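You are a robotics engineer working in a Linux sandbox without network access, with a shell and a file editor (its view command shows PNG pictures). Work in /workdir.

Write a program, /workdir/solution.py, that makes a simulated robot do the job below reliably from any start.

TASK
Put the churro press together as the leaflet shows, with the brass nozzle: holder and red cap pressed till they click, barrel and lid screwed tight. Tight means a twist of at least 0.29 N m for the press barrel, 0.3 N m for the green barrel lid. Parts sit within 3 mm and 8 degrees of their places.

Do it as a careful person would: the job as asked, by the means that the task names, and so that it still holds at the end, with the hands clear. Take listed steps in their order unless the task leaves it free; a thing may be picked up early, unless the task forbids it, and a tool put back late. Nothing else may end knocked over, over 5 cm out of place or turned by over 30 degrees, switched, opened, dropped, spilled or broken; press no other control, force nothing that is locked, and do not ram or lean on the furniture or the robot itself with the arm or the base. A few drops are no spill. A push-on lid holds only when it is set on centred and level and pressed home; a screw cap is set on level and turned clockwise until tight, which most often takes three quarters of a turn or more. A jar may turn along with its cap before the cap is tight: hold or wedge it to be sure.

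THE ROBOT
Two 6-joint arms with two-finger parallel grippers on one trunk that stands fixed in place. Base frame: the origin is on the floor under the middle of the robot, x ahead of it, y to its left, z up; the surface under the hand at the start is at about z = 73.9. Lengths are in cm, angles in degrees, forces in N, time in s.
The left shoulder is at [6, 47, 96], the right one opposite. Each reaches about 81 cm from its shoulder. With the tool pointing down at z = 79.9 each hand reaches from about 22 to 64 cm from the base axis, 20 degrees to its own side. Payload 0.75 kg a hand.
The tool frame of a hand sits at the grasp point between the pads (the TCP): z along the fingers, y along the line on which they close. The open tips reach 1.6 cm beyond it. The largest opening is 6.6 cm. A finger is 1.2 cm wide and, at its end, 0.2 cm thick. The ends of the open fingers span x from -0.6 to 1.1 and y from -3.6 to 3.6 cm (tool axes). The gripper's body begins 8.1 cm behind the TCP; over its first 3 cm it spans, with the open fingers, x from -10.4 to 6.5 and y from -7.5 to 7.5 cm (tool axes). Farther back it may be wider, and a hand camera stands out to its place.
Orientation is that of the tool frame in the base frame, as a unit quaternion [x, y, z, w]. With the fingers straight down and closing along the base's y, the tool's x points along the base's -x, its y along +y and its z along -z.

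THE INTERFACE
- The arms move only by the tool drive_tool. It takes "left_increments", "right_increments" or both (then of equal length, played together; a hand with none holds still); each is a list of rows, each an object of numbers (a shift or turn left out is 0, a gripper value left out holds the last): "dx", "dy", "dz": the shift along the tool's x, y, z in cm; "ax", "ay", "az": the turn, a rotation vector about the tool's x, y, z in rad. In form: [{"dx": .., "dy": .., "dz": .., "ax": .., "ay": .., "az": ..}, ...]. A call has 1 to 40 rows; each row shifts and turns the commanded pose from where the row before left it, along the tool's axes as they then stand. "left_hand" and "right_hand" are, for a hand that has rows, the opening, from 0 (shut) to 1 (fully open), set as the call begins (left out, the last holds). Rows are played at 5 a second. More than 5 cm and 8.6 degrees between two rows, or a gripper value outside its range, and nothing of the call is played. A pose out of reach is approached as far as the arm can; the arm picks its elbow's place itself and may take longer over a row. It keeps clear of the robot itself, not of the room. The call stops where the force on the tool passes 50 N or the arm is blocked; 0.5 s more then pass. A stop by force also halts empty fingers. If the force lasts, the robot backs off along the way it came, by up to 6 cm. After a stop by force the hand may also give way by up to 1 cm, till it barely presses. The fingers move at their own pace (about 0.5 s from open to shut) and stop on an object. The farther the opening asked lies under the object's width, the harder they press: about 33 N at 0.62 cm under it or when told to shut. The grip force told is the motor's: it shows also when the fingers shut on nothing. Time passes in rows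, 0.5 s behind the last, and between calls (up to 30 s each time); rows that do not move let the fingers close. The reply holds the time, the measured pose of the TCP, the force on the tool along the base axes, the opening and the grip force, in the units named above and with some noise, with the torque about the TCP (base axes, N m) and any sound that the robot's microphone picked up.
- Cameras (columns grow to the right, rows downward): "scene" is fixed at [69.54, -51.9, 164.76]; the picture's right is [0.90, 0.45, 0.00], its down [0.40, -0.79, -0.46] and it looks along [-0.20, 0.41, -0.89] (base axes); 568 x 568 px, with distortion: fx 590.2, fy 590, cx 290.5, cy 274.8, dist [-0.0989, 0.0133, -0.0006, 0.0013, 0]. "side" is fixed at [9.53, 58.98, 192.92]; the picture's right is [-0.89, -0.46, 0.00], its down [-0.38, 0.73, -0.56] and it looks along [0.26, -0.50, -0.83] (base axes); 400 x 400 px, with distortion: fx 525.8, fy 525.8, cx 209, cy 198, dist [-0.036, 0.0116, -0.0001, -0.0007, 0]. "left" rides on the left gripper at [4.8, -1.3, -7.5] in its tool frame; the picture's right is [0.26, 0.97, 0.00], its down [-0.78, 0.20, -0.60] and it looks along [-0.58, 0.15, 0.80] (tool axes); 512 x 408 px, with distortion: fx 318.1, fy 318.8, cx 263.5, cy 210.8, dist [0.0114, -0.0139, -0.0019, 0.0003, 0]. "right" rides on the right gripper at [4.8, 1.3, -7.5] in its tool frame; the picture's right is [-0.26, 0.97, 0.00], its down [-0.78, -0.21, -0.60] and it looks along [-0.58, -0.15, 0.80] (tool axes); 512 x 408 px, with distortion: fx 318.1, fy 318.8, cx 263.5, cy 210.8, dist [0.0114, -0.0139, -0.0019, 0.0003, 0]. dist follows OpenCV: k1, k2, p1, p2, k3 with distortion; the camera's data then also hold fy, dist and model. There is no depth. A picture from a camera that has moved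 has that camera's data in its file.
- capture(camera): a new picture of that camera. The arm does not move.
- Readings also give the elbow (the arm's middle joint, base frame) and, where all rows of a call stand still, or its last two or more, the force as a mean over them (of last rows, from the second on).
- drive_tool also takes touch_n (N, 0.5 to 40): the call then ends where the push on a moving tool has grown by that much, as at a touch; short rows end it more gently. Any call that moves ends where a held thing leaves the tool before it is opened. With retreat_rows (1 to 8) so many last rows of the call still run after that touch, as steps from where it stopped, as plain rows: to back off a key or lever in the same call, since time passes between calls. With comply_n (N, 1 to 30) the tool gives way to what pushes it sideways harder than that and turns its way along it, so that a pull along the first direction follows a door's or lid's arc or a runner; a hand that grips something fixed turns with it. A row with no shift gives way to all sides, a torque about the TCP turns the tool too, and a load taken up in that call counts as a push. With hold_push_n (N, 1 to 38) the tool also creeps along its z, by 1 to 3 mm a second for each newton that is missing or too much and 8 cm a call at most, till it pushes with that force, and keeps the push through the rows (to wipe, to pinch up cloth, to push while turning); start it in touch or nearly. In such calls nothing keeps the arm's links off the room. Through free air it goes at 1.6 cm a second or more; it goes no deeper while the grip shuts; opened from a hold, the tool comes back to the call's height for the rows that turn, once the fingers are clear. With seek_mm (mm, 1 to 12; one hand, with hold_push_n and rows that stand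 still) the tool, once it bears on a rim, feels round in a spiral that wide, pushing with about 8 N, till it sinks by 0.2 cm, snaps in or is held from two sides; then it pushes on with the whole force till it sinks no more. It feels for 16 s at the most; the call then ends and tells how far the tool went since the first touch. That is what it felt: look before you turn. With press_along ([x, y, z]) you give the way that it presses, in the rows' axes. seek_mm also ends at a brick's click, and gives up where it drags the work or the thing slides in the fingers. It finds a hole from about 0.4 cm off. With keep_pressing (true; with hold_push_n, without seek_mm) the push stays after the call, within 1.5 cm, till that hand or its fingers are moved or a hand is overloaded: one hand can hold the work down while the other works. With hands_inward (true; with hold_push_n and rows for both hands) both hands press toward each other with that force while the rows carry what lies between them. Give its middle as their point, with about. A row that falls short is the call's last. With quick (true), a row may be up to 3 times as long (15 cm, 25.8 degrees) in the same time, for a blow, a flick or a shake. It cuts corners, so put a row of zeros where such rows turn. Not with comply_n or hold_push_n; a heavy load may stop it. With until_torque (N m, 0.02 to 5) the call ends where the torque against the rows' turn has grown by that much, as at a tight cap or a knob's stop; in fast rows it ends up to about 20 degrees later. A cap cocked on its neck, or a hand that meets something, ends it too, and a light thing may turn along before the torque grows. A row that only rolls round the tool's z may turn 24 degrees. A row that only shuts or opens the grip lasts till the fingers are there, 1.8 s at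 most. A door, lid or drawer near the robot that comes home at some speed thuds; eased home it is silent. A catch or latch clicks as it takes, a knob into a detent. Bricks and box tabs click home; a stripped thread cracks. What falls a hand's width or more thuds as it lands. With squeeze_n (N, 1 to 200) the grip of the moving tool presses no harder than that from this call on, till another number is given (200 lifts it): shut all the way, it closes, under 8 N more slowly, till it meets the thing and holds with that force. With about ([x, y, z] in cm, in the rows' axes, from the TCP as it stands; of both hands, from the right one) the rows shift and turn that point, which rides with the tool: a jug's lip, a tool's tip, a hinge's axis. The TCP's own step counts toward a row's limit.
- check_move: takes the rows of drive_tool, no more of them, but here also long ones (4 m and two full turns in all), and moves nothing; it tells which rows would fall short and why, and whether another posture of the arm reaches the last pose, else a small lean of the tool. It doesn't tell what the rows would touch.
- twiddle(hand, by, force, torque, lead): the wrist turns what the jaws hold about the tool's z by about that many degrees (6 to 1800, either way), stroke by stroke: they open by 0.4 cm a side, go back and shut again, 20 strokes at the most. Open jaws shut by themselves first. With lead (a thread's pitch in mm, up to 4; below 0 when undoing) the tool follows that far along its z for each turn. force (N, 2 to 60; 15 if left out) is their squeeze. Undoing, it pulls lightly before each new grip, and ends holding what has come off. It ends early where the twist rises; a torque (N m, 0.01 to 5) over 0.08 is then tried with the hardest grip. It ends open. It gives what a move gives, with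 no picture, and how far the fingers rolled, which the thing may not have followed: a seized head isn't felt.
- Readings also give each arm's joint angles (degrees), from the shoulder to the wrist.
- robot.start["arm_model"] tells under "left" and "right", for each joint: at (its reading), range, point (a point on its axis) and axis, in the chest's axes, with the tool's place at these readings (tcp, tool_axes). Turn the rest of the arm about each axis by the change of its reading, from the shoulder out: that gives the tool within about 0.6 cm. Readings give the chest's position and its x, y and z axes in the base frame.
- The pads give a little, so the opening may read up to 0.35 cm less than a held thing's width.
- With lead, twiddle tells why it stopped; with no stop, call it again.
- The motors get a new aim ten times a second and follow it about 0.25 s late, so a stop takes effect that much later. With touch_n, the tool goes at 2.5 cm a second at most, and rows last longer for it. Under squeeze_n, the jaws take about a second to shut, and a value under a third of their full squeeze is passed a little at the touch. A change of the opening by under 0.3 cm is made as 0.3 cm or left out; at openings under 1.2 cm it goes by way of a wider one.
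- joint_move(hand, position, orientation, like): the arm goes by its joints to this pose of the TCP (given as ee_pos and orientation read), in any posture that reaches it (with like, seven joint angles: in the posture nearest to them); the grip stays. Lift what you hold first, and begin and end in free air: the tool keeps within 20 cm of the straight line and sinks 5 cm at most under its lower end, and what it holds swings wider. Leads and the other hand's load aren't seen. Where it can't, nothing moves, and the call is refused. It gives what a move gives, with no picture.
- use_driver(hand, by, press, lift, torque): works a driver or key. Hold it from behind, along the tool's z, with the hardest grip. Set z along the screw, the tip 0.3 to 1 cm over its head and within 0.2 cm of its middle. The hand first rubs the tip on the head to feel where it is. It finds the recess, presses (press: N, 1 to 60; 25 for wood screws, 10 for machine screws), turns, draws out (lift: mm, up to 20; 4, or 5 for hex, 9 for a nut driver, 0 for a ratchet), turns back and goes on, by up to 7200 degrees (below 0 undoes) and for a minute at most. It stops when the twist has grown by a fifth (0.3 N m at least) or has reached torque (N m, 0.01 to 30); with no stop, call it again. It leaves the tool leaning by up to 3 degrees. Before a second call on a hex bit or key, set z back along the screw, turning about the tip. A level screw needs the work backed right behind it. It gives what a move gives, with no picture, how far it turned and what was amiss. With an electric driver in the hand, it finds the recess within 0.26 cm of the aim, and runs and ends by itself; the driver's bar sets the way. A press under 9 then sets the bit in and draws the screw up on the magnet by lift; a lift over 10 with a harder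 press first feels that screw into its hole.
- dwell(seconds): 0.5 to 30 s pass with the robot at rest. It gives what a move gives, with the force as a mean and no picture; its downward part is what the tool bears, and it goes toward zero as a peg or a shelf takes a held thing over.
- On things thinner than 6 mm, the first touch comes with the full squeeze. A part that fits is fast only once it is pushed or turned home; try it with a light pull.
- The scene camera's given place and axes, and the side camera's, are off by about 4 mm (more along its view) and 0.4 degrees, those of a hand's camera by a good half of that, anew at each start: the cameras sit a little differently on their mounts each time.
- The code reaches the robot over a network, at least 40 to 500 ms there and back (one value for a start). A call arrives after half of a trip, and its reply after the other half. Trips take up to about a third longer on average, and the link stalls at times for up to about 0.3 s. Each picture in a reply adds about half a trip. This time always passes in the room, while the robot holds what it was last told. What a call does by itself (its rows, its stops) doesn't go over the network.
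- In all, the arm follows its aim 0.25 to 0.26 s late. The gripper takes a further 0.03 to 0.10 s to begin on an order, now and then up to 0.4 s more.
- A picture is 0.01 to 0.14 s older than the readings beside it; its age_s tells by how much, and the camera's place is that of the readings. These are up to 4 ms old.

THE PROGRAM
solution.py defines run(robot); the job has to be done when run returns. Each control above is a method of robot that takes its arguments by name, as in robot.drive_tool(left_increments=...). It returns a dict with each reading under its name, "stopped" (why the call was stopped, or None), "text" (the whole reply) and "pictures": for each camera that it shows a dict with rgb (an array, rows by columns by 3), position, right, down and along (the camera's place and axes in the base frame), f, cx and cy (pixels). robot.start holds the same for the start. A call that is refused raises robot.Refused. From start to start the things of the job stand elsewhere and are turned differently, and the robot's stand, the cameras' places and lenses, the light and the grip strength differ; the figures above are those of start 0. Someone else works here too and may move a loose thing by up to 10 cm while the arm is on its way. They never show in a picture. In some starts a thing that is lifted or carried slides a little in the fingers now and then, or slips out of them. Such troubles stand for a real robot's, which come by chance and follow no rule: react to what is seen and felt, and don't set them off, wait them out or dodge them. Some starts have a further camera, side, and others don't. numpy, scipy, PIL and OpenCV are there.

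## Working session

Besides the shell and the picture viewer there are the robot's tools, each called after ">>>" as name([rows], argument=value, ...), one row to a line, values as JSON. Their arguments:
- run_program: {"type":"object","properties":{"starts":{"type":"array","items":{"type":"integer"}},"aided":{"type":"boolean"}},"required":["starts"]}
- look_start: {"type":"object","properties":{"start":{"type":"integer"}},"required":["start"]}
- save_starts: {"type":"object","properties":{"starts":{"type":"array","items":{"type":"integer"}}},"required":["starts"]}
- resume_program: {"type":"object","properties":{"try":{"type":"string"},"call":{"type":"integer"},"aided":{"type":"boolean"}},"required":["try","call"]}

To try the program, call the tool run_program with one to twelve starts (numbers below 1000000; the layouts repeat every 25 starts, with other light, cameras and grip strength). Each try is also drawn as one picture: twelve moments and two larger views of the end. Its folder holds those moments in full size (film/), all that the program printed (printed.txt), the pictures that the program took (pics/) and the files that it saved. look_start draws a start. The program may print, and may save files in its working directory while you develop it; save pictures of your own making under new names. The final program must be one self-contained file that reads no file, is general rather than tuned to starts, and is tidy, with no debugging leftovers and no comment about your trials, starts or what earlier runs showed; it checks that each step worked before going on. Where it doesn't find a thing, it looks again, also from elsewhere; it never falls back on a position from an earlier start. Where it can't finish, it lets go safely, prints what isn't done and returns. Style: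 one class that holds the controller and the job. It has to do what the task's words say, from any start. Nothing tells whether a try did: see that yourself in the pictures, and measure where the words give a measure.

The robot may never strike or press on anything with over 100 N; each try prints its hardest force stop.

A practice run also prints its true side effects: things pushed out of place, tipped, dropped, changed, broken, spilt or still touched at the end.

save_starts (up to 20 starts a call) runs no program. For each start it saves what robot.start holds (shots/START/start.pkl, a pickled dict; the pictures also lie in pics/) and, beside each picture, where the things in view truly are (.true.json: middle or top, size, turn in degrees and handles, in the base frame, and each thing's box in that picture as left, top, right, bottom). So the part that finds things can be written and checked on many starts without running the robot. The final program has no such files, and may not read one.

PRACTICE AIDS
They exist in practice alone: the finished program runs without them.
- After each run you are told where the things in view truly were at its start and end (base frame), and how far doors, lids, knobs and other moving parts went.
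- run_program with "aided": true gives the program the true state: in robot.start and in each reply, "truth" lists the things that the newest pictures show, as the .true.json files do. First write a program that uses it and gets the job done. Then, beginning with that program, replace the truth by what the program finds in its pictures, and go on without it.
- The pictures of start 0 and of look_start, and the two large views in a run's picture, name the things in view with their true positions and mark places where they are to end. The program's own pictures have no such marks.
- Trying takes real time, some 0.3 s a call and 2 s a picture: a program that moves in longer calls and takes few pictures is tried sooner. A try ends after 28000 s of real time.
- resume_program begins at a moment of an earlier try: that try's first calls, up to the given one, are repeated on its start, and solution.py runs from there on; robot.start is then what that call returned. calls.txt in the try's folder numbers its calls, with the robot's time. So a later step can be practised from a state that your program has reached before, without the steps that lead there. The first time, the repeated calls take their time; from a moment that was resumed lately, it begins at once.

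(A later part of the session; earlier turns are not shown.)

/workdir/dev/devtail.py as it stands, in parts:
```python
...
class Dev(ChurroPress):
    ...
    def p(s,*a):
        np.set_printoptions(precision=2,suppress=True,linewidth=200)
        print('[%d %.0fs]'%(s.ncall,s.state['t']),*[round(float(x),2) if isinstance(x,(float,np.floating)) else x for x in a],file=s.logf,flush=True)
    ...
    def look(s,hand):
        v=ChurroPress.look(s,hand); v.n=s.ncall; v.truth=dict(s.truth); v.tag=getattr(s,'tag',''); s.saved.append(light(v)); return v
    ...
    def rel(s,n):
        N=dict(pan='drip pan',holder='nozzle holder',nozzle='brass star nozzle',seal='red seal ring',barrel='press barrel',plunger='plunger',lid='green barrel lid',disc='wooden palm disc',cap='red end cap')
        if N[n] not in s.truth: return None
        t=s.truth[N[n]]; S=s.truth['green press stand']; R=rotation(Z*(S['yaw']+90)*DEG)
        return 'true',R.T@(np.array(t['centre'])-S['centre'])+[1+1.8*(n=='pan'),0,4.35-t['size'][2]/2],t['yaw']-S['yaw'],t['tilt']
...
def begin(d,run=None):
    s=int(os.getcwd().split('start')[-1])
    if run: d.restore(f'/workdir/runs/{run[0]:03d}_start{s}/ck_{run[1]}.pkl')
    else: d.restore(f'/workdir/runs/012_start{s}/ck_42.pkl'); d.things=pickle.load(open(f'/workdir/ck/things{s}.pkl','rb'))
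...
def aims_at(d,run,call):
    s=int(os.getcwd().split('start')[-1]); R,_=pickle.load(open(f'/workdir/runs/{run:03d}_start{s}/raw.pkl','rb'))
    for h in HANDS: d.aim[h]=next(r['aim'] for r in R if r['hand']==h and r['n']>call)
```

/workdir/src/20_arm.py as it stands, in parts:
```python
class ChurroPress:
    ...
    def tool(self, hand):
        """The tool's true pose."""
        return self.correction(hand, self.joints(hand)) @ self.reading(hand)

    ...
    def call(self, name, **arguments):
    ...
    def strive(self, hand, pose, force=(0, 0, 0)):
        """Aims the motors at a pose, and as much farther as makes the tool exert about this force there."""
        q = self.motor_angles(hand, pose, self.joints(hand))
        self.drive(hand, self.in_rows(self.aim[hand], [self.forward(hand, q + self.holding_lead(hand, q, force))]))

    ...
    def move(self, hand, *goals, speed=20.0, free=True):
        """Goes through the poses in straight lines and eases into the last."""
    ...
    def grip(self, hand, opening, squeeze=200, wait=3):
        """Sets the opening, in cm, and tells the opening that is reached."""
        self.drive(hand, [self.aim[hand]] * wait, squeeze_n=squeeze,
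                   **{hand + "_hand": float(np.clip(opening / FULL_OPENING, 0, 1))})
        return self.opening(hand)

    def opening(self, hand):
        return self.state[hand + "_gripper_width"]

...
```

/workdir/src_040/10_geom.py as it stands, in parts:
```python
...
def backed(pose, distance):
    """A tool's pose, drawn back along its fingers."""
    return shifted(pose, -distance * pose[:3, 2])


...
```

```bash
cd /workdir && cat mk.sh brief.sh log.sh; ls dev; cat dev/full.py dev/x_c.py dev/off.py dev/crop.py dev/vw.py; cat src/9*.py 2>/dev/null; cat dev/dev*.py 2>/dev/null | head -150
```

```text
#!/bin/sh
cd /workdir; cat src/[0-8]*.py dev/devtail.py "$@" > solution.py; python3 -m py_compile solution.py
#!/bin/sh
# brief.sh RUN [width]: log without find/place/sight lines, drags summarised
./log.sh $1 ${2:-170} | awk '$3=="drag"{n++; for(i=1;i<=NF;i++) if($i=="e"){e=$(i+1); t=$(i-1); y=$(i-2); if(e>me)me=e; if(t>mt)mt=t; se+=e}; pos=$5" "$6; next} {if(n){printf "   drag %d steps mean e %.0f max %.0f tilt %d yaw %d to %s\n",n,se/n,me,mt,y,pos; n=0;me=0;mt=0;se=0}} $3=="find"||$3=="CHECKPOINT"&&$4==""{next} ($3=="place"||$3=="sight")&&$5>0.5{next} {print}'
#!/bin/sh
# log.sh [run number] : prints dev.txt compactly
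r=$(ls -d /workdir/runs/${1}* | tail -1); echo $r; sed -e 's/array(//g; s/np.float64//g; s/[(),'"'"']//g; s/  */ /g; s/\[ /[/g; s/ \]/]/g' $r/dev.txt | cut -c1-${2:-200}
align.py
ba.py
base.py
cal.py
cal0.pkl
cal18.pkl
cal7.pkl
crop.py
devtail.py
e1.py
e10.py
e11.py
e12.py
e13.py
e14.py
e15.py
e16.py
e17.py
e18.py
e19.py
e2.py
e20.py
e21.py
e22.py
e23.py
e24.py
e25.py
e26.py
e27.py
e3.py
e4.py
e5.py
e6.py
e7.py
e8.py
e9.py
errfit.py
findtest.py
full.py
kin.py
lagfit.py
lagfit2.py
lagfit3.py
lagfit4.py
lying.py
meas.py
merits.py
mkthings.py
mont.py
moved.py
movestat.py
mv.py
noz.py
off.py
panaim.py
plantest.py
prof.py
raw.py
rawq.py
still.py
sub.py
vw.py
x_a.py
x_b.py
x_body.py
x_c.py
x_drag.py
x_jm.py
x_pan.py
def experiment(d): d.run()
def experiment(d):
    for h in HANDS: d.aim_anew(h)
    d.persist('pan'); d.done.append('pan'); d.checkpoint('pan done')
    d.place_stand(); d.p('pan after', d.rel('pan'), d.things['stand'][:3,3]); d.checkpoint('placed')
import sys,pickle,glob,numpy as np,cv2
sys.path[:0]=['/workdir/dev','/workdir']
exec(''.join(open(f).read() for f in sorted(glob.glob('/workdir/src/[0-8]*.py'))),globals())
from mont import mont
np.set_printoptions(precision=2,suppress=True,linewidth=200)
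def offline(start=0):
    if not hasattr(ChurroPress,'start_job'): ChurroPress.start_job=lambda s:None
    return ChurroPress(SimpleNamespace(start=pickle.load(open(f'/workdir/shots/{start}/start.pkl','rb'))))
def lastrun(s,k=-1): return sorted(glob.glob(f'/workdir/runs/*_start{s}'))[k]
def loadviews(run):
    V,info=pickle.load(open(run+'/views.pkl','rb')); d=offline(); d.table=info['table']; d.error=info['error']; d.cloud=info['cloud']
    for v in V: v.camera,v.tool=d.true_poses(v)
    return d,V
def ortho(v,O,ex,ey,xr,yr,ppc=30,grid=1,gain=1.4):
    xs=np.arange(xr[0],xr[1],1/ppc);ys=np.arange(yr[1],yr[0],-1/ppc)
    uv=ChurroPress.project(v,np.array(O)+xs[None,:,None]*np.array(ex)+ys[:,None,None]*np.array(ey)).astype(np.float32)
    im=cv2.remap(v.rgb[...,::-1],uv[...,0],uv[...,1],cv2.INTER_CUBIC); im=np.clip(255*(im/255.)**(1/gain),0,255).astype(np.uint8).copy()
    if grid:
        for x in np.arange(np.ceil(xr[0]),xr[1],grid):
            for y in np.arange(np.ceil(yr[0]),yr[1],grid):
                c=(int(round((x-xr[0])*ppc)),int(round((yr[1]-y)*ppc))); cv2.circle(im,c,2 if x==0 or y==0 else 1,(0,0,255) if x%5==0 or y%5==0 else(255,255,255),-1)
    return im
def loadviews(run,develop=True):
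    V,info=pickle.load(open(run+'/views.pkl','rb')); d=offline(); d.table=info['table']; d.error=info['error']; d.cloud=info['cloud']
    for v in V:
        v.camera,v.tool=d.true_poses(v)
        if hasattr(v,'distortion'):
            m=cv2.initUndistortRectifyMap(v.lens,v.distortion,None,v.lens,v.rgb.shape[1::-1],cv2.CV_32F); v.rgb=cv2.remap(v.rgb,*m,cv2.INTER_CUBIC,borderMode=cv2.BORDER_REPLICATE); del v.distortion
        if develop: d.develop(v)
    return d,V
NAMES=dict(stand='green press stand',pan='drip pan',holder='nozzle holder',nozzle='brass star nozzle',seal='red seal ring',barrel='press barrel',plunger='plunger',lid='green barrel lid',disc='wooden palm disc',cap='red end cap',steel_nozzle='plain steel nozzle',left_tray='nozzle tray',right_tray='plunger tray')
def truepose(truth,n):
    t=truth[NAMES[n]]; R=rotation(Z*(t['yaw']+90)*DEG); c=np.array(t['centre'])
    return frame(c-Z*t['size'][2]/2+R@{'stand':-X,'pan':1.8*X}.get(n,0*X),R)
def overlay(d,v,n,pose,scene=(),size=300,margin=1.2,gain=1.8):
    part=d.parts[n]; e=d.evidence(n,pose,v,scene,4)
    px=d.project(v,carry(pose,part.edges[:,:3])) if e is None else e.pixels
    c=(px.min(0)+px.max(0))/2; k=size/(np.ptp(px,axis=0).max()*margin+6)
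    M=np.array([[k,0,size/2-k*c[0]],[0,k,size/2-k*c[1]]]); im=cv2.warpAffine(v.rgb[...,::-1],M,(size,size),flags=cv2.INTER_CUBIC)
    im=np.clip(255*(im/255.)**(1/gain),0,255).astype(np.uint8).copy()
    if e is not None:
        for p,s in zip(px,e.peaks[:,5:10].max(1)): cv2.circle(im,tuple(np.round((M@[*p,1])*16).astype(int)),16,(255,0,255) if s>.3 else (0,255,255),-1,cv2.LINE_AA,4)
    return im
ChurroPress.p=lambda s,*a:print(*[round(float(x),2) if isinstance(x,(float,np.floating)) else x for x in a]) if getattr(s,'verbose',1) else None
ChurroPress.off=lambda s,*a:''
def loadck(run,call):
    d=offline(); d.__dict__.update(pickle.load(open(glob.glob(f'/workdir/runs/{run}*/ck_{call}.pkl')[0],'rb'))); return d
# crop.py RUN thing size calls... : crops round a thing with model overlay off/on
import sys,pickle,glob,cv2,numpy as np
src=''.join(open(f).read() for f in sorted(glob.glob('/workdir/src/[0-8]*.py'))); exec(src)
run=sorted(glob.glob('/workdir/runs/'+sys.argv[1]+'*'))[-1]; V,M=pickle.load(open(run+'/views.pkl','rb')); ims=[]
c=ChurroPress.__new__(ChurroPress); c.error=M['error']; c.shoulder=M['shoulder']
for v in V:
    if v.n in map(int,sys.argv[4:]) or (len(sys.argv)==4 and v.n<43):
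        v.camera,v.tool=c.true_poses(v)
        t=[t for n,t in v.truth.items() if sys.argv[2] in n][0]; p=np.array(t['centre']); u=c.project(v,p[None])[0]; r=318*float(sys.argv[3])/np.linalg.norm(p-v.camera[:3,3])
        if 40<u[0]<470 and 40<u[1]<370:
            k=200/r; im=cv2.warpAffine(v.rgb[...,::-1],np.array([[k,0,200-k*u[0]],[0,k,200-k*u[1]]]),(400,400),flags=cv2.INTER_CUBIC)
            im=np.clip(255*(im/255.)**.55,0,255).astype(np.uint8).copy(); cv2.putText(im,str(v.n),(5,20),0,.7,(0,255,255),2); ims.append(im)
n=min(4,len(ims)); ims+=[0*ims[0]]*(-len(ims)%n)
cv2.imwrite('/workdir/pics/a.png',np.vstack([np.hstack(ims[i:i+n]) for i in range(0,len(ims),n)]))
import sys,pickle,glob,cv2,numpy as np
from types import SimpleNamespace
run=sorted(glob.glob('/workdir/runs/'+sys.argv[1]+'*'))[-1]; V=pickle.load(open(run+'/views.pkl','rb'))[0]; ims=[]
for n in sys.argv[2:]:
    v=min(V,key=lambda v:abs(v.n-int(n))); im=np.clip(255*(v.rgb[...,::-1]/255.)**.65,0,255).astype(np.uint8).copy(); cv2.putText(im,str(v.n),(5,20),0,.7,(0,255,255),2); ims.append(im)
c=min(3,len(ims)); ims+=[0*ims[0]]*(-len(ims)%c)
cv2.imwrite('/workdir/pics/a.png',np.vstack([np.hstack(ims[i:i+c]) for i in range(0,len(ims),c)]))


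import pickle, os, time, traceback, sys
def light(v): return SimpleNamespace(**{k:x for k,x in v.__dict__.items() if k in('hand','rgb','q','opening','read_tool','read_camera','lens','camera','tool','n','truth','tag')})
RAW=[]
class Dev(ChurroPress):
    def __init__(s, robot):
        s.ncall=0; s.saved=[]; s.logf=open('dev.txt','a'); s.truth={}
        s.note_truth(robot.start)
        ChurroPress.__init__(s, robot)
    def note_truth(s,r):
        for t in r.get('truth',[]) or []: s.truth[t['name']]=t
    def p(s,*a):
        np.set_printoptions(precision=2,suppress=True,linewidth=200)
        print('[%d %.0fs]'%(s.ncall,s.state['t']),*[round(float(x),2) if isinstance(x,(float,np.floating)) else x for x in a],file=s.logf,flush=True)
    def call(s,name,**k):
        r=ChurroPress.call(s,name,**k); s.ncall+=1; s.note_truth(r)
        for h in HANDS:
            if h+'_increments' in k: RAW.append(dict(n=s.ncall,hand=h,aim=s.aim[h],read=s.reading(h),q=s.joints(h),F=np.r_[r[h+'_force'],r[h+'_moment']],load=s.held[h] and s.held[h].name,by=[f.name for f in traceback.extract_stack()[-7:-2]],way=sys._getframe(2).f_locals.get('way'),free=sys._getframe(2).f_locals.get('free')))
        if name!='capture':
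            extra=[l for l in r['text'].split('\n') if l and not l.startswith(('t:','left_','right_','chest','left joints','right joints'))]
            if extra and not(len(extra)==1 and extra[0].startswith('stops so far')): s.p('   >>',name,{a:b for a,b in k.items() if 'increments' not in a},extra)
        return r
    def look(s,hand):
        v=ChurroPress.look(s,hand); v.n=s.ncall; v.truth=dict(s.truth); v.tag=getattr(s,'tag',''); s.saved.append(light(v)); return v
    def checkpoint(s,name=''):
        D={k:v for k,v in s.__dict__.items() if k not in('robot','logf','saved','parts')}
        for k in('views','overview'):
            if k in D: D[k]=[light(v) for v in D[k]]
        D['matches']=[]; D['views']=[]
        pickle.dump(D,open(f'ck_{s.ncall}.pkl','wb')); s.p('CHECKPOINT',name)
    def restore(s,path):
        st=s.state; s.__dict__.update(pickle.load(open(path,'rb'))); s.state=st
    def finish(s):
        pickle.dump((RAW,{k:v for k,v in s.robot.start.items() if k!='pictures'}),open('raw.pkl','wb'))
        pickle.dump((s.saved,dict(table=s.table,error=s.error,shoulder=s.shoulder,cloud=getattr(s,'cloud',None))),open('views.pkl','wb'))
    def T(s,name):
        if not s.truth: return 0,0,0
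        t=s.truth[[n for n in s.truth if name in n][0]]; return np.array(t['centre']),t['yaw']*DEG,t['tilt']
    def F(s,h): return np.array(s.state[h+'_force']),np.array(s.state[h+'_moment'])
    def move(s,h,*g,**k):
        m=s.miss(h,g[-1]); ChurroPress.move(s,h,*g,**k)
        with open('moves.txt','a') as f: print(s.ncall,h[0],m,'->',s.miss(h,g[-1]),k.get('free',True)*1,s.bias[h]/DEG,s.band[h]/DEG,file=f)
    def rel(s,n):
        N=dict(pan='drip pan',holder='nozzle holder',nozzle='brass star nozzle',seal='red seal ring',barrel='press barrel',plunger='plunger',lid='green barrel lid',disc='wooden palm disc',cap='red end cap')
        if N[n] not in s.truth: return None
        t=s.truth[N[n]]; S=s.truth['green press stand']; R=rotation(Z*(S['yaw']+90)*DEG)
        return 'true',R.T@(np.array(t['centre'])-S['centre'])+[1+1.8*(n=='pan'),0,4.35-t['size'][2]/2],t['yaw']-S['yaw'],t['tilt']
    def off(s,n,P=0):
        N=dict(stand='green press stand',pan='drip pan',holder='nozzle holder',nozzle='brass star nozzle',seal='red seal ring',barrel='press barrel',plunger='plunger',lid='green barrel lid',disc='wooden palm disc',cap='red end cap',steel_nozzle='plain steel nozzle',left_tray='nozzle tray',right_tray='plunger tray')
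        if P is None or N[n] not in s.truth: return ''
        P=s.things[n] if np.ndim(P)==0 else P; t=s.truth[N[n]]
        return 'off',carry(P,[{'stand':1,'pan':-1.8}.get(n,0),0,t['size'][2]/2])-t['centre'],'tilt',round(angle_between(P[:3,2],Z)/DEG),t['tilt']
    def pload(s,view,load,found,slid):
        f=slid if slid.score>found.score*min(1.08+2*angle_between(slid.pose[:3,2],found.pose[:3,2]),1.38) else found; new=inverse(view.tool)@f.pose
        s.p('load',load.name,found.score,slid.score,(new-load.pose)[:3,3],rotation_vector(new[:3,:3]@load.pose[:3,:3].T)/DEG,s.off(load.name,f.pose))
    def bel(s,h):
        P=inverse(s.things['stand'])@s.tool(h)@s.held[h].pose; return 'believed',P[:3,3],P[:2,2]/DEG
def begin(d,run=None):
    s=int(os.getcwd().split('start')[-1])
    if run: d.restore(f'/workdir/runs/{run[0]:03d}_start{s}/ck_{run[1]}.pkl')
    else: d.restore(f'/workdir/runs/012_start{s}/ck_42.pkl'); d.things=pickle.load(open(f'/workdir/ck/things{s}.pkl','rb'))
def run(robot):
    d=Dev(robot)
    try: experiment(d)
    except Exception: traceback.print_exc(); d.p(traceback.format_exc())
    finally: d.finish()
def aims_at(d,run,call):
    s=int(os.getcwd().split('start')[-1]); R,_=pickle.load(open(f'/workdir/runs/{run:03d}_start{s}/raw.pkl','rb'))
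    for h in HANDS: d.aim[h]=next(r['aim'] for r in R if r['hand']==h and r['n']>call)
```

```bash
cd /workdir && ./brief.sh 046_start81 | tail -40; ls runs/046_start81
```

```text
/workdir/runs/046_start81
[57 146s] width right 1.33 [52.22 -2.23] [33.08 -2.43] [0.24 0.24 -0.94]
   drag 23 steps mean e 9 max 10 tilt 0 yaw -84 to [35.16 -4.59
[99 202s] CHECKPOINT pan
[101 206s] place nozzle 0.42 47
[104 208s] TAKE pan left 0.0 3.9 0.79
[111 220s] width 2.11 32.9 [0.04 -0.05 -0.09]
[113 221s] load pan 0.63 0.63 [-0.05 -0.05 0.01] [-0.22 -0.42 0.41] off [1.13 -0.98 0.22] tilt 1 1
[116 227s] load pan 0.35 0.61 [0.06 -0.02 0.46] [0.12 2.47 0.12] off [0.82 -0.86 0.02] tilt 2 4
[123 238s] pan -0.45 0.25 6 believed [-1.76 -0.21 2.16] [-0.02 5.59] true [-1.62 -0.09 2.15] 0.0 6
[125 240s] pan 0.45 0.25 6 believed [-1.88 0.06 2.41] [-0.06 6.83] true [-1.7 0.21 2.45] 0.0 7
[127 242s] pan 0.45 0.1 0 believed [-1.88 0.06 1.89] [-0.16 1.03] true [-1.8 0.12 1.85] 0.0 2
[129 243s] pan 0 -0.15 0 believed [-1.69 0.03 1.69] [-0.27 0.47] true [-1.51 0. 1.65] 0.0 1
[143 270s] inspect pan 3 0.62 0.62 [-0.02 -0.11 0.09] [-0.59 0.29] true [-0.92 -0.14 1.55] 0.0 0
[152 291s] width right 1.29 [32.51 -2.29] [29.6 -2.5] [0. 0. -1.]
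   drag 4 steps mean e 6 max 7 tilt 0 yaw -88 to [32.6 -4.54
[175 330s] CHECKPOINT holder
[181 342s] TAKE holder right 10.0 6.6 0.91
[187 352s] width 4.74 33.2 [0.11 -0.01 0.01]
[189 354s] load holder 0.63 0.63 [-0.02 -0.03 0.] [-0.22 0.96 -0.15] off [0.52 -1.2 -0.08] tilt 1 1
[192 362s] load holder 0.43 0.59 [0.01 0.03 0.23] [0.52 -0.08 4.76] off [0.7 -0.66 -0.05] tilt 1 1
[192 362s] lineup 0.6 206 [-0.03 -0.02]
[204 374s] lower -0.08 believed [0.02 0.02 7.69] [-0.17 -0.13] [0.3 1.6 2.7] true [-0. -0.07 7.75] 180.0 1
[215 395s] inspect holder 3 0.61 0.61 [-0.09 -0.07 0.82] [-1.63 -0.16] true [0. 0.03 7.65] 180.0 1
[234 418s] >> drive_tool {} [heard: snap]
[234 418s] push right 32 [-0.03 -0.01 0.05] [2.8 7.3 27.8] [-0.16 0. -0.12]
[243 434s] inspect holder 3 0.68 0.64 [-0.01 -0.03 -0.05] [-1.2 0.87] true [0. 0.03 6.75] 180.0 0
[243 434s] CHECKPOINT nozzle
[246 443s] place seal 0.0 0
[249 445s] TAKE nozzle left 10.0 5.4 1.56
[256 458s] width 3.51 33.5 [-0.09 0.06 0.03]
[258 460s] load nozzle 0.46 0.5 [-0.01 0.06 -0.] [0.22 0.35 -0.] off [1.23 -1.04 0.18] tilt 2 2
[259 463s] >> drive_tool {} [heard: thud stopped in row 7 left hand: the held thing left the tool; the commanded pose is now the measured one]
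[260 464s] SETBACK the left arm stopped in row 7 left hand: the held thing left the tool; the commanded pose is now the measured one
[320 631s] CHECKPOINT nozzle
[320 631s] SETBACK no hand can take the nozzle
[374 827s] CHECKPOINT nozzle
[374 827s] SETBACK no hand can take the nozzle
[428 1020s] CHECKPOINT nozzle
[428 1020s] SETBACK no hand can take the nozzle
calls.txt
ck_175.pkl
ck_243.pkl
ck_260.pkl
ck_320.pkl
ck_374.pkl
ck_428.pkl
ck_99.pkl
dev.txt
film
film.png
moves.txt
pics
printed.txt
raw.pkl
solution.py
views.pkl
```

```bash
cd /workdir && for s in 99 92 96 76 93; do ./brief.sh 046_start$s | grep -n -i -B3 -A1 "SETBACK" | cut -c1-170 | head -30; echo ---; tail -1 runs/046_start$s/dev.txt | cut -c1-100; done
```

```text
1-/workdir/runs/046_start99
2:[102 253s] SETBACK the nozzle isnt to be found
---
[149 418s] find nozzle [0.12 0.39] [0.13 0.43] ('off', array([ 0.37, -0.95, -0.11]), 'tilt', 0, 5)
23-[217 382s] lower -0.02 believed [0.1 -0.02 7.75] [0.01 0.09] [1.4 1.2 2.2] true [0. -0.02 7.85] 179.0 0
24-[228 401s] inspect holder 3 0.44 0.46 [-0.03 0.5 0.75] [-1.25 4.99] true [-0. 0.18 7.65] 181.0 12
25-[248 424s] push right 44 [-0.21 0.17 -0.53] [2. 2.6 44.1] [-0.56 0.1 0.12]
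26:[251 428s] SETBACK the holder doesnt click
---
[292 520s] find seal [0.61 0.74] ('off', array([ 0.37, -0.5 ,  0.23]), 'tilt', 0, 0)
27-[255 439s] inspect holder 3 0.7 0.62 [0.02 -0.02 -0.07] [-1.04 0.99] true [0. 0. 6.85] -1.0 0
28-[255 439s] CHECKPOINT nozzle
29-[258 449s] place nozzle 0.15 115
30:[258 449s] SETBACK the nozzle isnt where it was
---
[258 449s] CHECKPOINT 
3-   drag 20 steps mean e 10 max 11 tilt 0 yaw -91 to [35.75 17.71
4-[92 200s] CHECKPOINT pan
5-[97 207s] TAKE pan left 0.0 3.9 0.47
6:[102 216s] SETBACK something is in the fingers way
7-[161 376s] CHECKPOINT pan
---
[242 491s] sight stand 0.6 0.33 0.71 [ 0.05 -0.07  0.09] ('off', array([ 0.5 , -0.06,  0.01]), 'tilt
---
[269 554s] lower -0.06 believed [ 0.05 -0.02  6.36] [ 0.09 -0.2 ] [ 0.9 -3.   4.8] ('true', array([ 
```

```bash
cd /workdir && ./log.sh 046_start81 | grep -E "nozzle" | tail -12; python3 dev/crop.py 046_start81 "brass" 7 $(seq 261 320) ; ls -la pics/a.png
```

```text
[307 570s] find steel_nozzle [0.62 0.51] off [1.1 -0.97 0.01] tilt 0 0
[307 570s] find nozzle [0.15 0.38] [0.26 0.46] off [1.23 -0.97 0.13] tilt 76 76
[320 631s] CHECKPOINT nozzle
[320 631s] SETBACK no hand can take the nozzle
[361 765s] find steel_nozzle [0.61 0.51] off [1.1 -1. 0.04] tilt 0 0
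[361 765s] find nozzle [0.15 0.39] [0.27 0.47] off [1.26 -0.96 0.14] tilt 77 76
[374 827s] CHECKPOINT nozzle
[374 827s] SETBACK no hand can take the nozzle
[415 959s] find steel_nozzle [0.62 0.52] off [1.08 -1.01 0.03] tilt 0 0
[415 959s] find nozzle [0.06 0.21] [0.26 0.46] off [1.25 -1. 0.13] tilt 76 76
[428 1020s] CHECKPOINT nozzle
[428 1020s] SETBACK no hand can take the nozzle
-rw-r--r-- 1 agent agent 1514705 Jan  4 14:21 pics/a.png
```

View /workdir/pics/a.png

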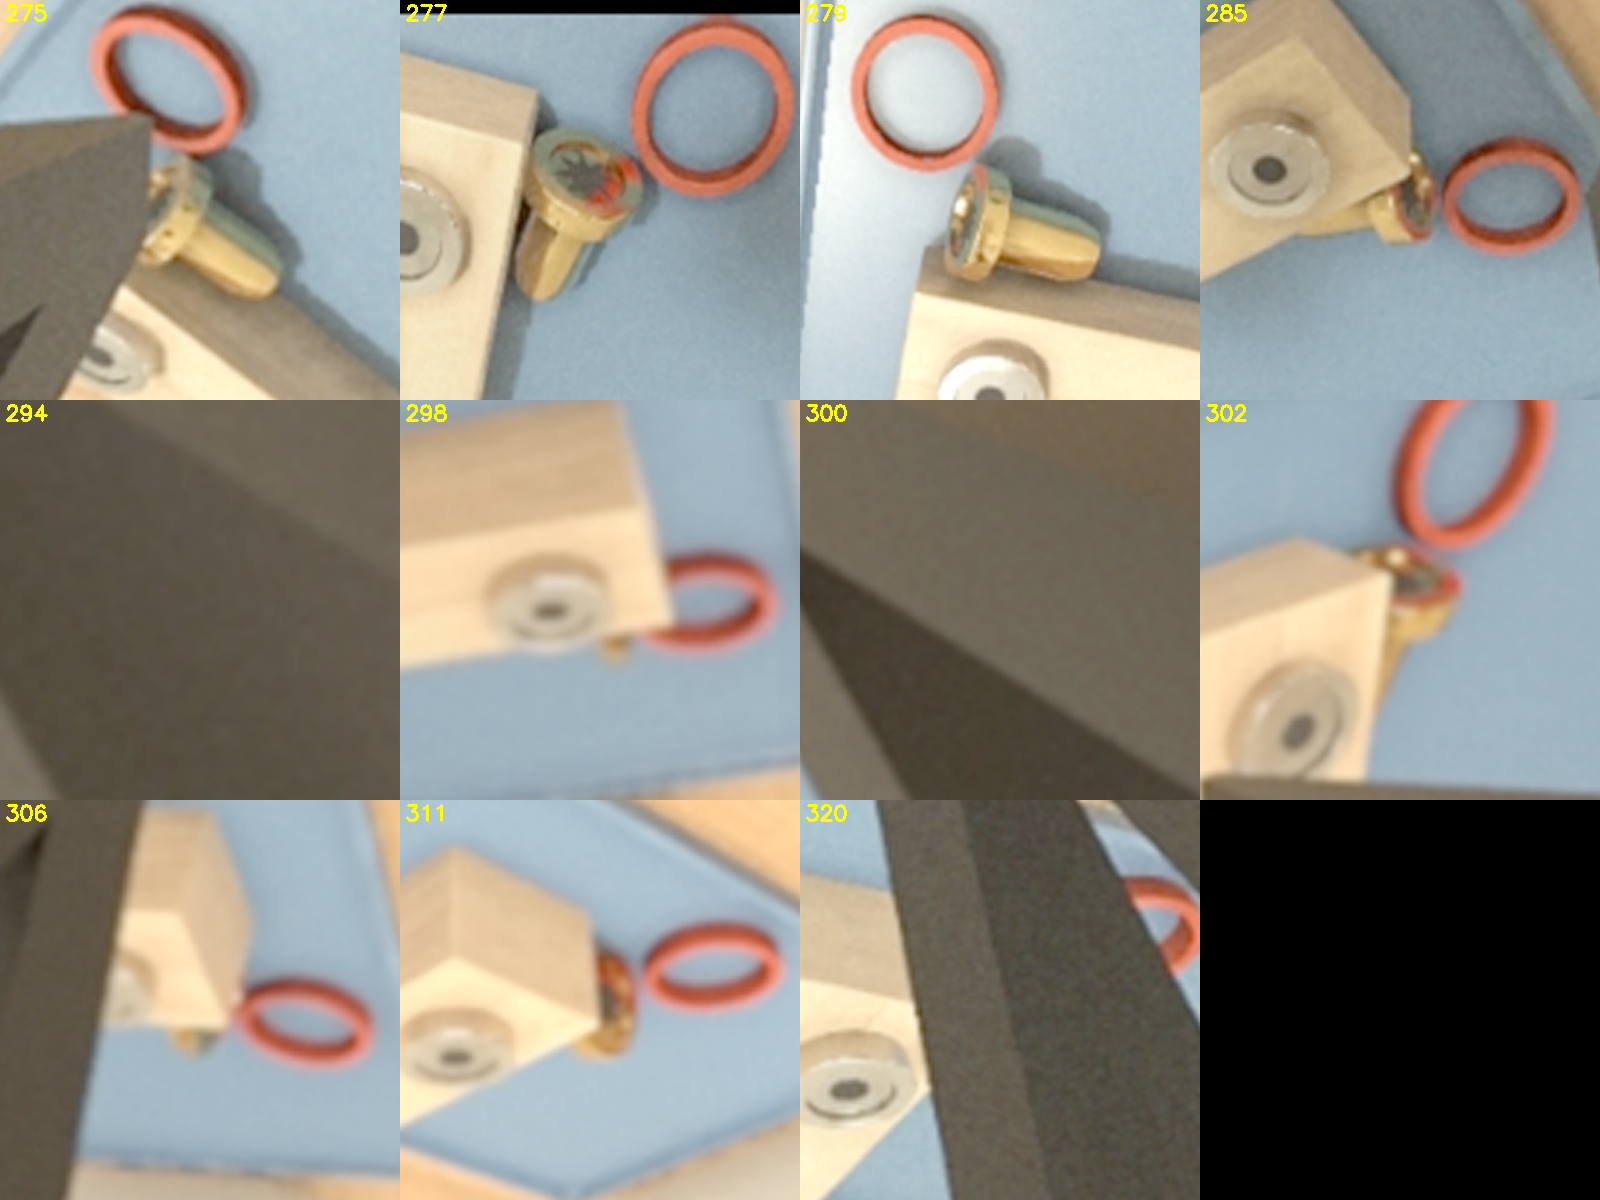

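```bash
cd /workdir && for r in runs/0[2-4]*; do if [ -f $r/dev.txt ]; then n=$(grep -c "TAKE" $r/dev.txt); s=$(grep -c ">>.*left the tool" $r/dev.txt); m=$(grep -c "isn't where it was" $r/dev.txt); if [ $n -ge 3 ] || [ $s -gt 0 ]; then echo "$(basename $r) takes $n slips $s moved $m $(grep -B3 '>>.*left the tool' $r/dev.txt | grep -o 'load [a-z]*' | tail -1) $(grep -m1 '>>.*left the tool' $r/dev.txt | cut -c1-12)"; fi; fi; done
```

```text
023_start22 takes 0 slips 1 moved 0  [468 696s]  
024_start22 takes 0 slips 2 moved 0  [458 693s]  
031_start1 takes 9 slips 0 moved 0  
031_start2 takes 3 slips 0 moved 0  
033_start13 takes 4 slips 0 moved 0  
033_start2 takes 10 slips 1 moved 0 load lid [519 856s]  
033_start3 takes 11 slips 0 moved 0  
033_start4 takes 10 slips 1 moved 0 load disc [724 1126s] 
033_start7 takes 9 slips 0 moved 6  
033_start8 takes 4 slips 0 moved 0  
033_start9 takes 4 slips 0 moved 0  
035_start0 takes 9 slips 0 moved 0  
035_start13 takes 8 slips 0 moved 5  
035_start16 takes 1 slips 1 moved 0 load pan [471 844s]  
035_start6 takes 5 slips 0 moved 0  
035_start8 takes 9 slips 0 moved 0  
038_start16 takes 0 slips 1 moved 0  [251 196s]  
040_start55 takes 8 slips 0 moved 0  
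040_start60 takes 9 slips 0 moved 0  
040_start61 takes 9 slips 0 moved 0  
040_start62 takes 9 slips 0 moved 0  
040_start64 takes 11 slips 0 moved 1  
040_start65 takes 9 slips 0 moved 0  
040_start70 takes 11 slips 0 moved 0  
040_start72 takes 10 slips 1 moved 0 load lid [595 1022s] 
044_start68 takes 0 slips 1 moved 0  [73 125s]   
045_start53 takes 3 slips 0 moved 1  
045_start68 takes 4 slips 0 moved 0  
046_start78 takes 9 slips 0 moved 1  
046_start81 takes 3 slips 1 moved 0 load nozzle [259 463s]  
046_start93 takes 3 slips 0 moved 0  
046_start94 takes 9 slips 0 moved 0  
046_start98 takes 9 slips 0 moved 0  
```

```bash
cd /workdir && sed -n 238,251p runs/046_start80/calls.txt | cut -c1-200; cat dev/rawq.py; python3 dev/rawq.py 046_start80 236 248; ./brief.sh 046_start80 | sed -n '/CHECKPOINT holder/,$p' | head -30; ls runs/046_start80
```

```text
238 577.2 s drive_tool
239 579.1 s drive_tool
240 580.9 s drive_tool
241 582.3 s drive_tool
242 583.0 s capture
243 584.6 s drive_tool
244 586.4 s drive_tool
245 588.5 s drive_tool
246 590.2 s drive_tool
247 592.8 s drive_tool
248 597.8 s drive_tool
249 598.5 s capture
250 603.0 s drive_tool
251 603.7 s capture
exec(open('/workdir/dev/off.py').read())
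RAW,st=pickle.load(open(f'runs/{sys.argv[1]}/raw.pkl','rb')); d=ChurroPress(SimpleNamespace(start=st))
for i,r in enumerate(RAW):
    if int(sys.argv[2])<=r['n']<=int(sys.argv[3]):
        aim=next(x['aim'] for x in RAW[i+1:] if x['hand']==r['hand'])
        print(r['n'],r['hand'][0],r['by'][-2][:6],r['read'][:3,3].round(1),(aim-r['read'])[:3,3].round(1),(r['q']/DEG).round(1),((d.solve(r['hand'],aim,r['q'])-r['q'])/DEG).round(1),r['F'][:3].round())
236 r move [29.6 -2.1 88.1] [0.1 0.8 2.3] [ 59.3  27.7  86.6   9.2  54.3 -15.9] [ 0.4 -2.1 -0.7  0.2 -0.5  0.3] [ 0. -1. -4.]
237 r move [29.6 -2.  88. ] [0.  0.6 1.1] [ 59.3  27.9  86.3   9.2  54.2 -16. ] [ 0.4 -0.8 -0.5  0.1 -0.5  0.3] [-5. -9.  0.]
238 r move [29.7 -1.9 87.7] [-0.3  0.3  0.6] [ 59.4  28.2  86.5   9.1  53.5 -15.9] [ 0.5 -0.8  0.2  0.1 -0.5  0.1] [1. 1. 2.]
239 r move [29.7 -1.9 87.3] [-0.2  0.2  0.7] [ 59.4  28.6  86.6   9.1  53.1 -15.9] [ 0.3 -0.9  0.4  0.1 -0.6 -0. ] [ 0. -0.  3.]
240 r move [29.9 -2.1 87. ] [0.2 0.1 0.9] [ 59.1  28.7  87.3   9.2  52.  -16.1] [-0.1 -1.  -0.1  0.  -0.  -0.1] [1. 3. 1.]
241 r move [29.8 -2.  86.7] [-0.4  0.4  0.8] [ 59.3  29.   87.3   9.2  52.1 -16.1] [ 0.5 -0.8 -0.1  0.2 -0.2 -0.1] [-1. -3.  1.]
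243 r let_go [29.8 -2.1 86.7] [0.1 0.5 1.5] [ 59.3  29.   87.2   9.2  52.3 -16.1] [ 0.2 -1.6 -0.2  0.1 -0.5  0.2] [-3. -4. -3.]
244 r let_go [29.8 -2.1 86.8] [0.1 0.5 1.5] [ 59.3  29.   87.2   9.   52.2 -16.1] [ 0.2 -1.6 -0.2  0.3 -0.4  0.2] [ 0.  1. -1.]
245 r move [29.6 -2.3 88.8] [0.5 0.4 2.3] [ 59.3  26.6  87.    9.   54.6 -16. ] [-0.4 -2.2 -0.6  0.3 -0.1  0.2] [ 1.  1. -5.]
246 r let_go [29.6 -2.3 88.9] [0.5 0.4 2.2] [ 59.3  26.6  86.9   9.   54.6 -16. ] [-0.4 -2.2 -0.5  0.3 -0.1  0.2] [ 0.  1. -6.]
247 r move [29.2 -3.2 93.2] [0.4 0.3 2.1] [ 59.   22.   85.5   8.7  60.7 -15.4] [-0.4 -2.  -0.7  0.4 -0.1 -0.2] [ 0.  2. -4.]
248 r travel [28.8 -1.2 91.5] [-0.1  0.4  0.9] [61.5 33.2 69.1  5.6 76.7 71.4] [ 0.4 -0.8 -0.4 -0.1 -0.3  0.4] [ -6. -11.  -0.]
[209 519s] CHECKPOINT holder
[212 529s] place cap 0.0 0
[215 532s] TAKE holder right 10.0 6.6 0.8
[224 552s] width 4.6 33.2 [0.01 0.03 -0.04]
[226 554s] load holder 0.67 0.67 [0.04 0.02 -0.01] [-0.24 1.1 0.26] off [-0.1 -0.6 0.06] tilt 2 1
[229 561s] load holder 0.43 0.59 [0.04 -0.03 0.31] [0.42 -0.16 -0.3] off [-0.03 -0.39 -0.02] tilt 1 1
[229 561s] lineup 0.57 224 [-0.02 -0.07]
[242 582s] lower -0.16 believed [-0.02 -0.02 7.61] [-0.02 0.] [-1.1 -3.3 0.8] true [0. 0. 7.75] 180.0 1
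[253 609s] inspect holder 3 0.41 0.46 [0.34 0.32 0.62] [2.59 3.27] true [0.2 0.2 7.65] 182.0 14
[273 644s] push right 48 [0.2 -0.15 -0.39] [0.5 4.5 48.5] [-0.9 -0.34 0.12]
[276 650s] SETBACK the holder doesnt click
[337 861s] inspect holder 3 0.56 0.61 [0.21 0.33 0.52] [2.05 5.37] true [0.1 0.2 7.45] 181.0 10
[337 861s] CHECKPOINT holder
[364 925s] push right 60 [0.31 0.21 -0.51] [2.7 5.8 29.6] [-0.53 -0.01 0.05]
[367 930s] SETBACK the holder doesnt click
[428 1134s] inspect holder 3 0.53 0.57 [0.19 0.32 0.53] [1.22 3.57] true [0.1 0.2 7.55] 181.0 10
[428 1134s] CHECKPOINT holder
[455 1197s] push right 60 [0.09 0.13 -0.51] [-2.4 -0.1 23.] [-0.23 -0.07 -0.02]
[458 1202s] SETBACK the holder doesnt click
[519 1406s] inspect holder 3 0.55 0.58 [0.18 0.35 0.55] [1.41 4.82] true [0.1 0.2 7.55] 181.0 10
[519 1406s] CHECKPOINT holder
[546 1470s] push right 60 [0.11 0.21 -0.53] [-2.7 -3.7 23.6] [-0.13 -0.11 -0.02]
[549 1475s] SETBACK the holder doesnt click
calls.txt
ck_132.pkl
ck_209.pkl
ck_276.pkl
ck_337.pkl
ck_367.pkl
ck_428.pkl
ck_458.pkl
ck_46.pkl
ck_519.pkl
ck_549.pkl
dev.txt
film
film.png
moves.txt
pics
printed.txt
raw.pkl
solution.py
views.pkl
```

```bash
cd /workdir && cp -r src src_046 && cat > dev/x_d.py <<'E'
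def experiment(d):
    begin(d,(46,209)); aims_at(d,46,242); h='right'; d.ncall=242
    def see(t): d.look('left'); d.look(h); d.p(t,d.rel('holder'),d.tool(h)[:3,3],d.opening(h))
    see('held'); tool=d.tool(h); d.p(tool)
    d.strive(h,tool); see('strive')
    d.grip(h,d.opening(h)+0.85); see('open')
    d.call('dwell',seconds=5); see('dwell')
    d.move(h,backed(tool,2),speed=3); see('up2')
    d.grip(h,6.6,wait=1); d.move(h,backed(tool,6.5),speed=6); see('up6')
    d.call('dwell',seconds=10); see('dwell')
E
./mk.sh dev/x_d.py
```

```text
(no output)
```

>>> resume_program(try="046_start80", call=242, aided=true)

```text
start 80: the program ran to its end; ended at 619 s after 21 calls; force stops 0; side effects: none; picture: runs/047_start80/film.png
truly, at the start (base frame, cm): green press stand middle [55.0, -1.7, 78.7], turned -87.0 degrees; drip pan middle [50.9, 30.0, 76.4], turned -91.0 degrees; brass star nozzle middle [40.5, 13.1, 77.3], turned -24.0 degrees; red seal ring middle [42.4, 25.0, 75.4], turned -91.0 degrees; plunger middle [61.5, -24.4, 81.8], turned -84.0 degrees; wooden palm disc middle [64.0, -32.5, 75.8], turned 164.0 degrees; nozzle holder middle [50.5, -18.4, 76.7], turned 34.0 degrees; press barrel middle [60.6, -15.5, 80.7], turned -84.0 degrees; green barrel lid middle [53.5, -37.0, 76.0], turned 88.0 degrees; red end cap middle [42.6, -25.5, 75.2], turned -167.0 degrees; plain steel nozzle middle [46.1, 16.7, 77.5], turned -91.0 degrees; plunger tray middle [56.1, -25.5, 75.0], turned -84.0 degrees; nozzle tray middle [49.2, 23.2, 76.7], turned -91.0 degrees; red napkin middle [67.9, -52.9, 76.9], its own corners [[59.0, -47.5, 74.5], [60.8, -57.7, 74.5], [68.8, -62.4, 72.2], [78.0, -44.1, 74.5]], 29% lying open
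truly, at the end (base frame, cm): green press stand middle [31.0, -2.3, 78.7], turned -90.0 degrees; drip pan middle [27.1, -2.3, 77.4], turned -91.0 degrees; brass star nozzle middle [40.5, 13.1, 77.3], turned -24.0 degrees; red seal ring middle [42.4, 25.0, 75.4], turned -91.0 degrees; plunger middle [61.5, -24.4, 81.8], turned -84.0 degrees; wooden palm disc middle [64.0, -32.5, 75.8], turned 164.0 degrees; nozzle holder middle [30.0, -2.3, 83.8], turned 90.0 degrees; press barrel middle [60.6, -15.5, 80.7], turned -84.0 degrees; green barrel lid middle [53.5, -37.0, 76.0], turned 88.0 degrees; red end cap middle [42.6, -25.5, 75.2], turned -167.0 degrees; plain steel nozzle middle [46.1, 16.7, 77.5], turned -91.0 degrees; nozzle tray middle [49.2, 23.2, 76.7], turned -91.0 degrees; plunger tray middle [56.1, -25.5, 75.0], turned -84.0 degrees; small teal t-shirt middle [57.7, 50.3, 78.2], its own corners (two of the hem, then the upper outer ends) [[51.1, 49.5, 74.9], [55.7, 50.3, 74.9], [61.9, 41.8, 75.6], [52.4, 54.8, 74.9]], the middle of its top edge [67.0, 49.1, 74.9], 18% lying open; white washing tub middle [57.6, 49.6, 76.9], turned -84.0 degrees
```

```bash
cd /workdir && ./log.sh 047
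```

```text
/workdir/runs/047_start80
[244 583s] held true [0. 0. 7.75] 180.0 1 [29.92 -2.6 86.15] 4.58
[244 583s] [[-0.25 -0.97 0.04 29.92]
 [-0.95 0.26 0.18 -2.6]
 [-0.19 0. -0.98 86.15]
 [0. 0. 0. 1.]]
[247 586s] strive true [0. 0. 7.75] 180.0 1 [29.92 -2.61 86.16] 4.58
[250 589s] open true [0. 0. 7.75] 180.0 1 [29.92 -2.61 86.16] 5.47
[253 597s] dwell true [0. 0. 7.75] 180.0 1 [29.92 -2.61 86.16] 5.47
[256 600s] up2 true [0. 0. 7.75] 180.0 1 [29.75 -2.91 87.97] 5.47
[260 605s] up6 true [0. 0. 7.75] 180.0 1 [29.62 -3.87 92.5] 6.57
[263 618s] dwell true [0. 0. 7.75] 180.0 1 [29.63 -3.88 92.51] 6.57
```

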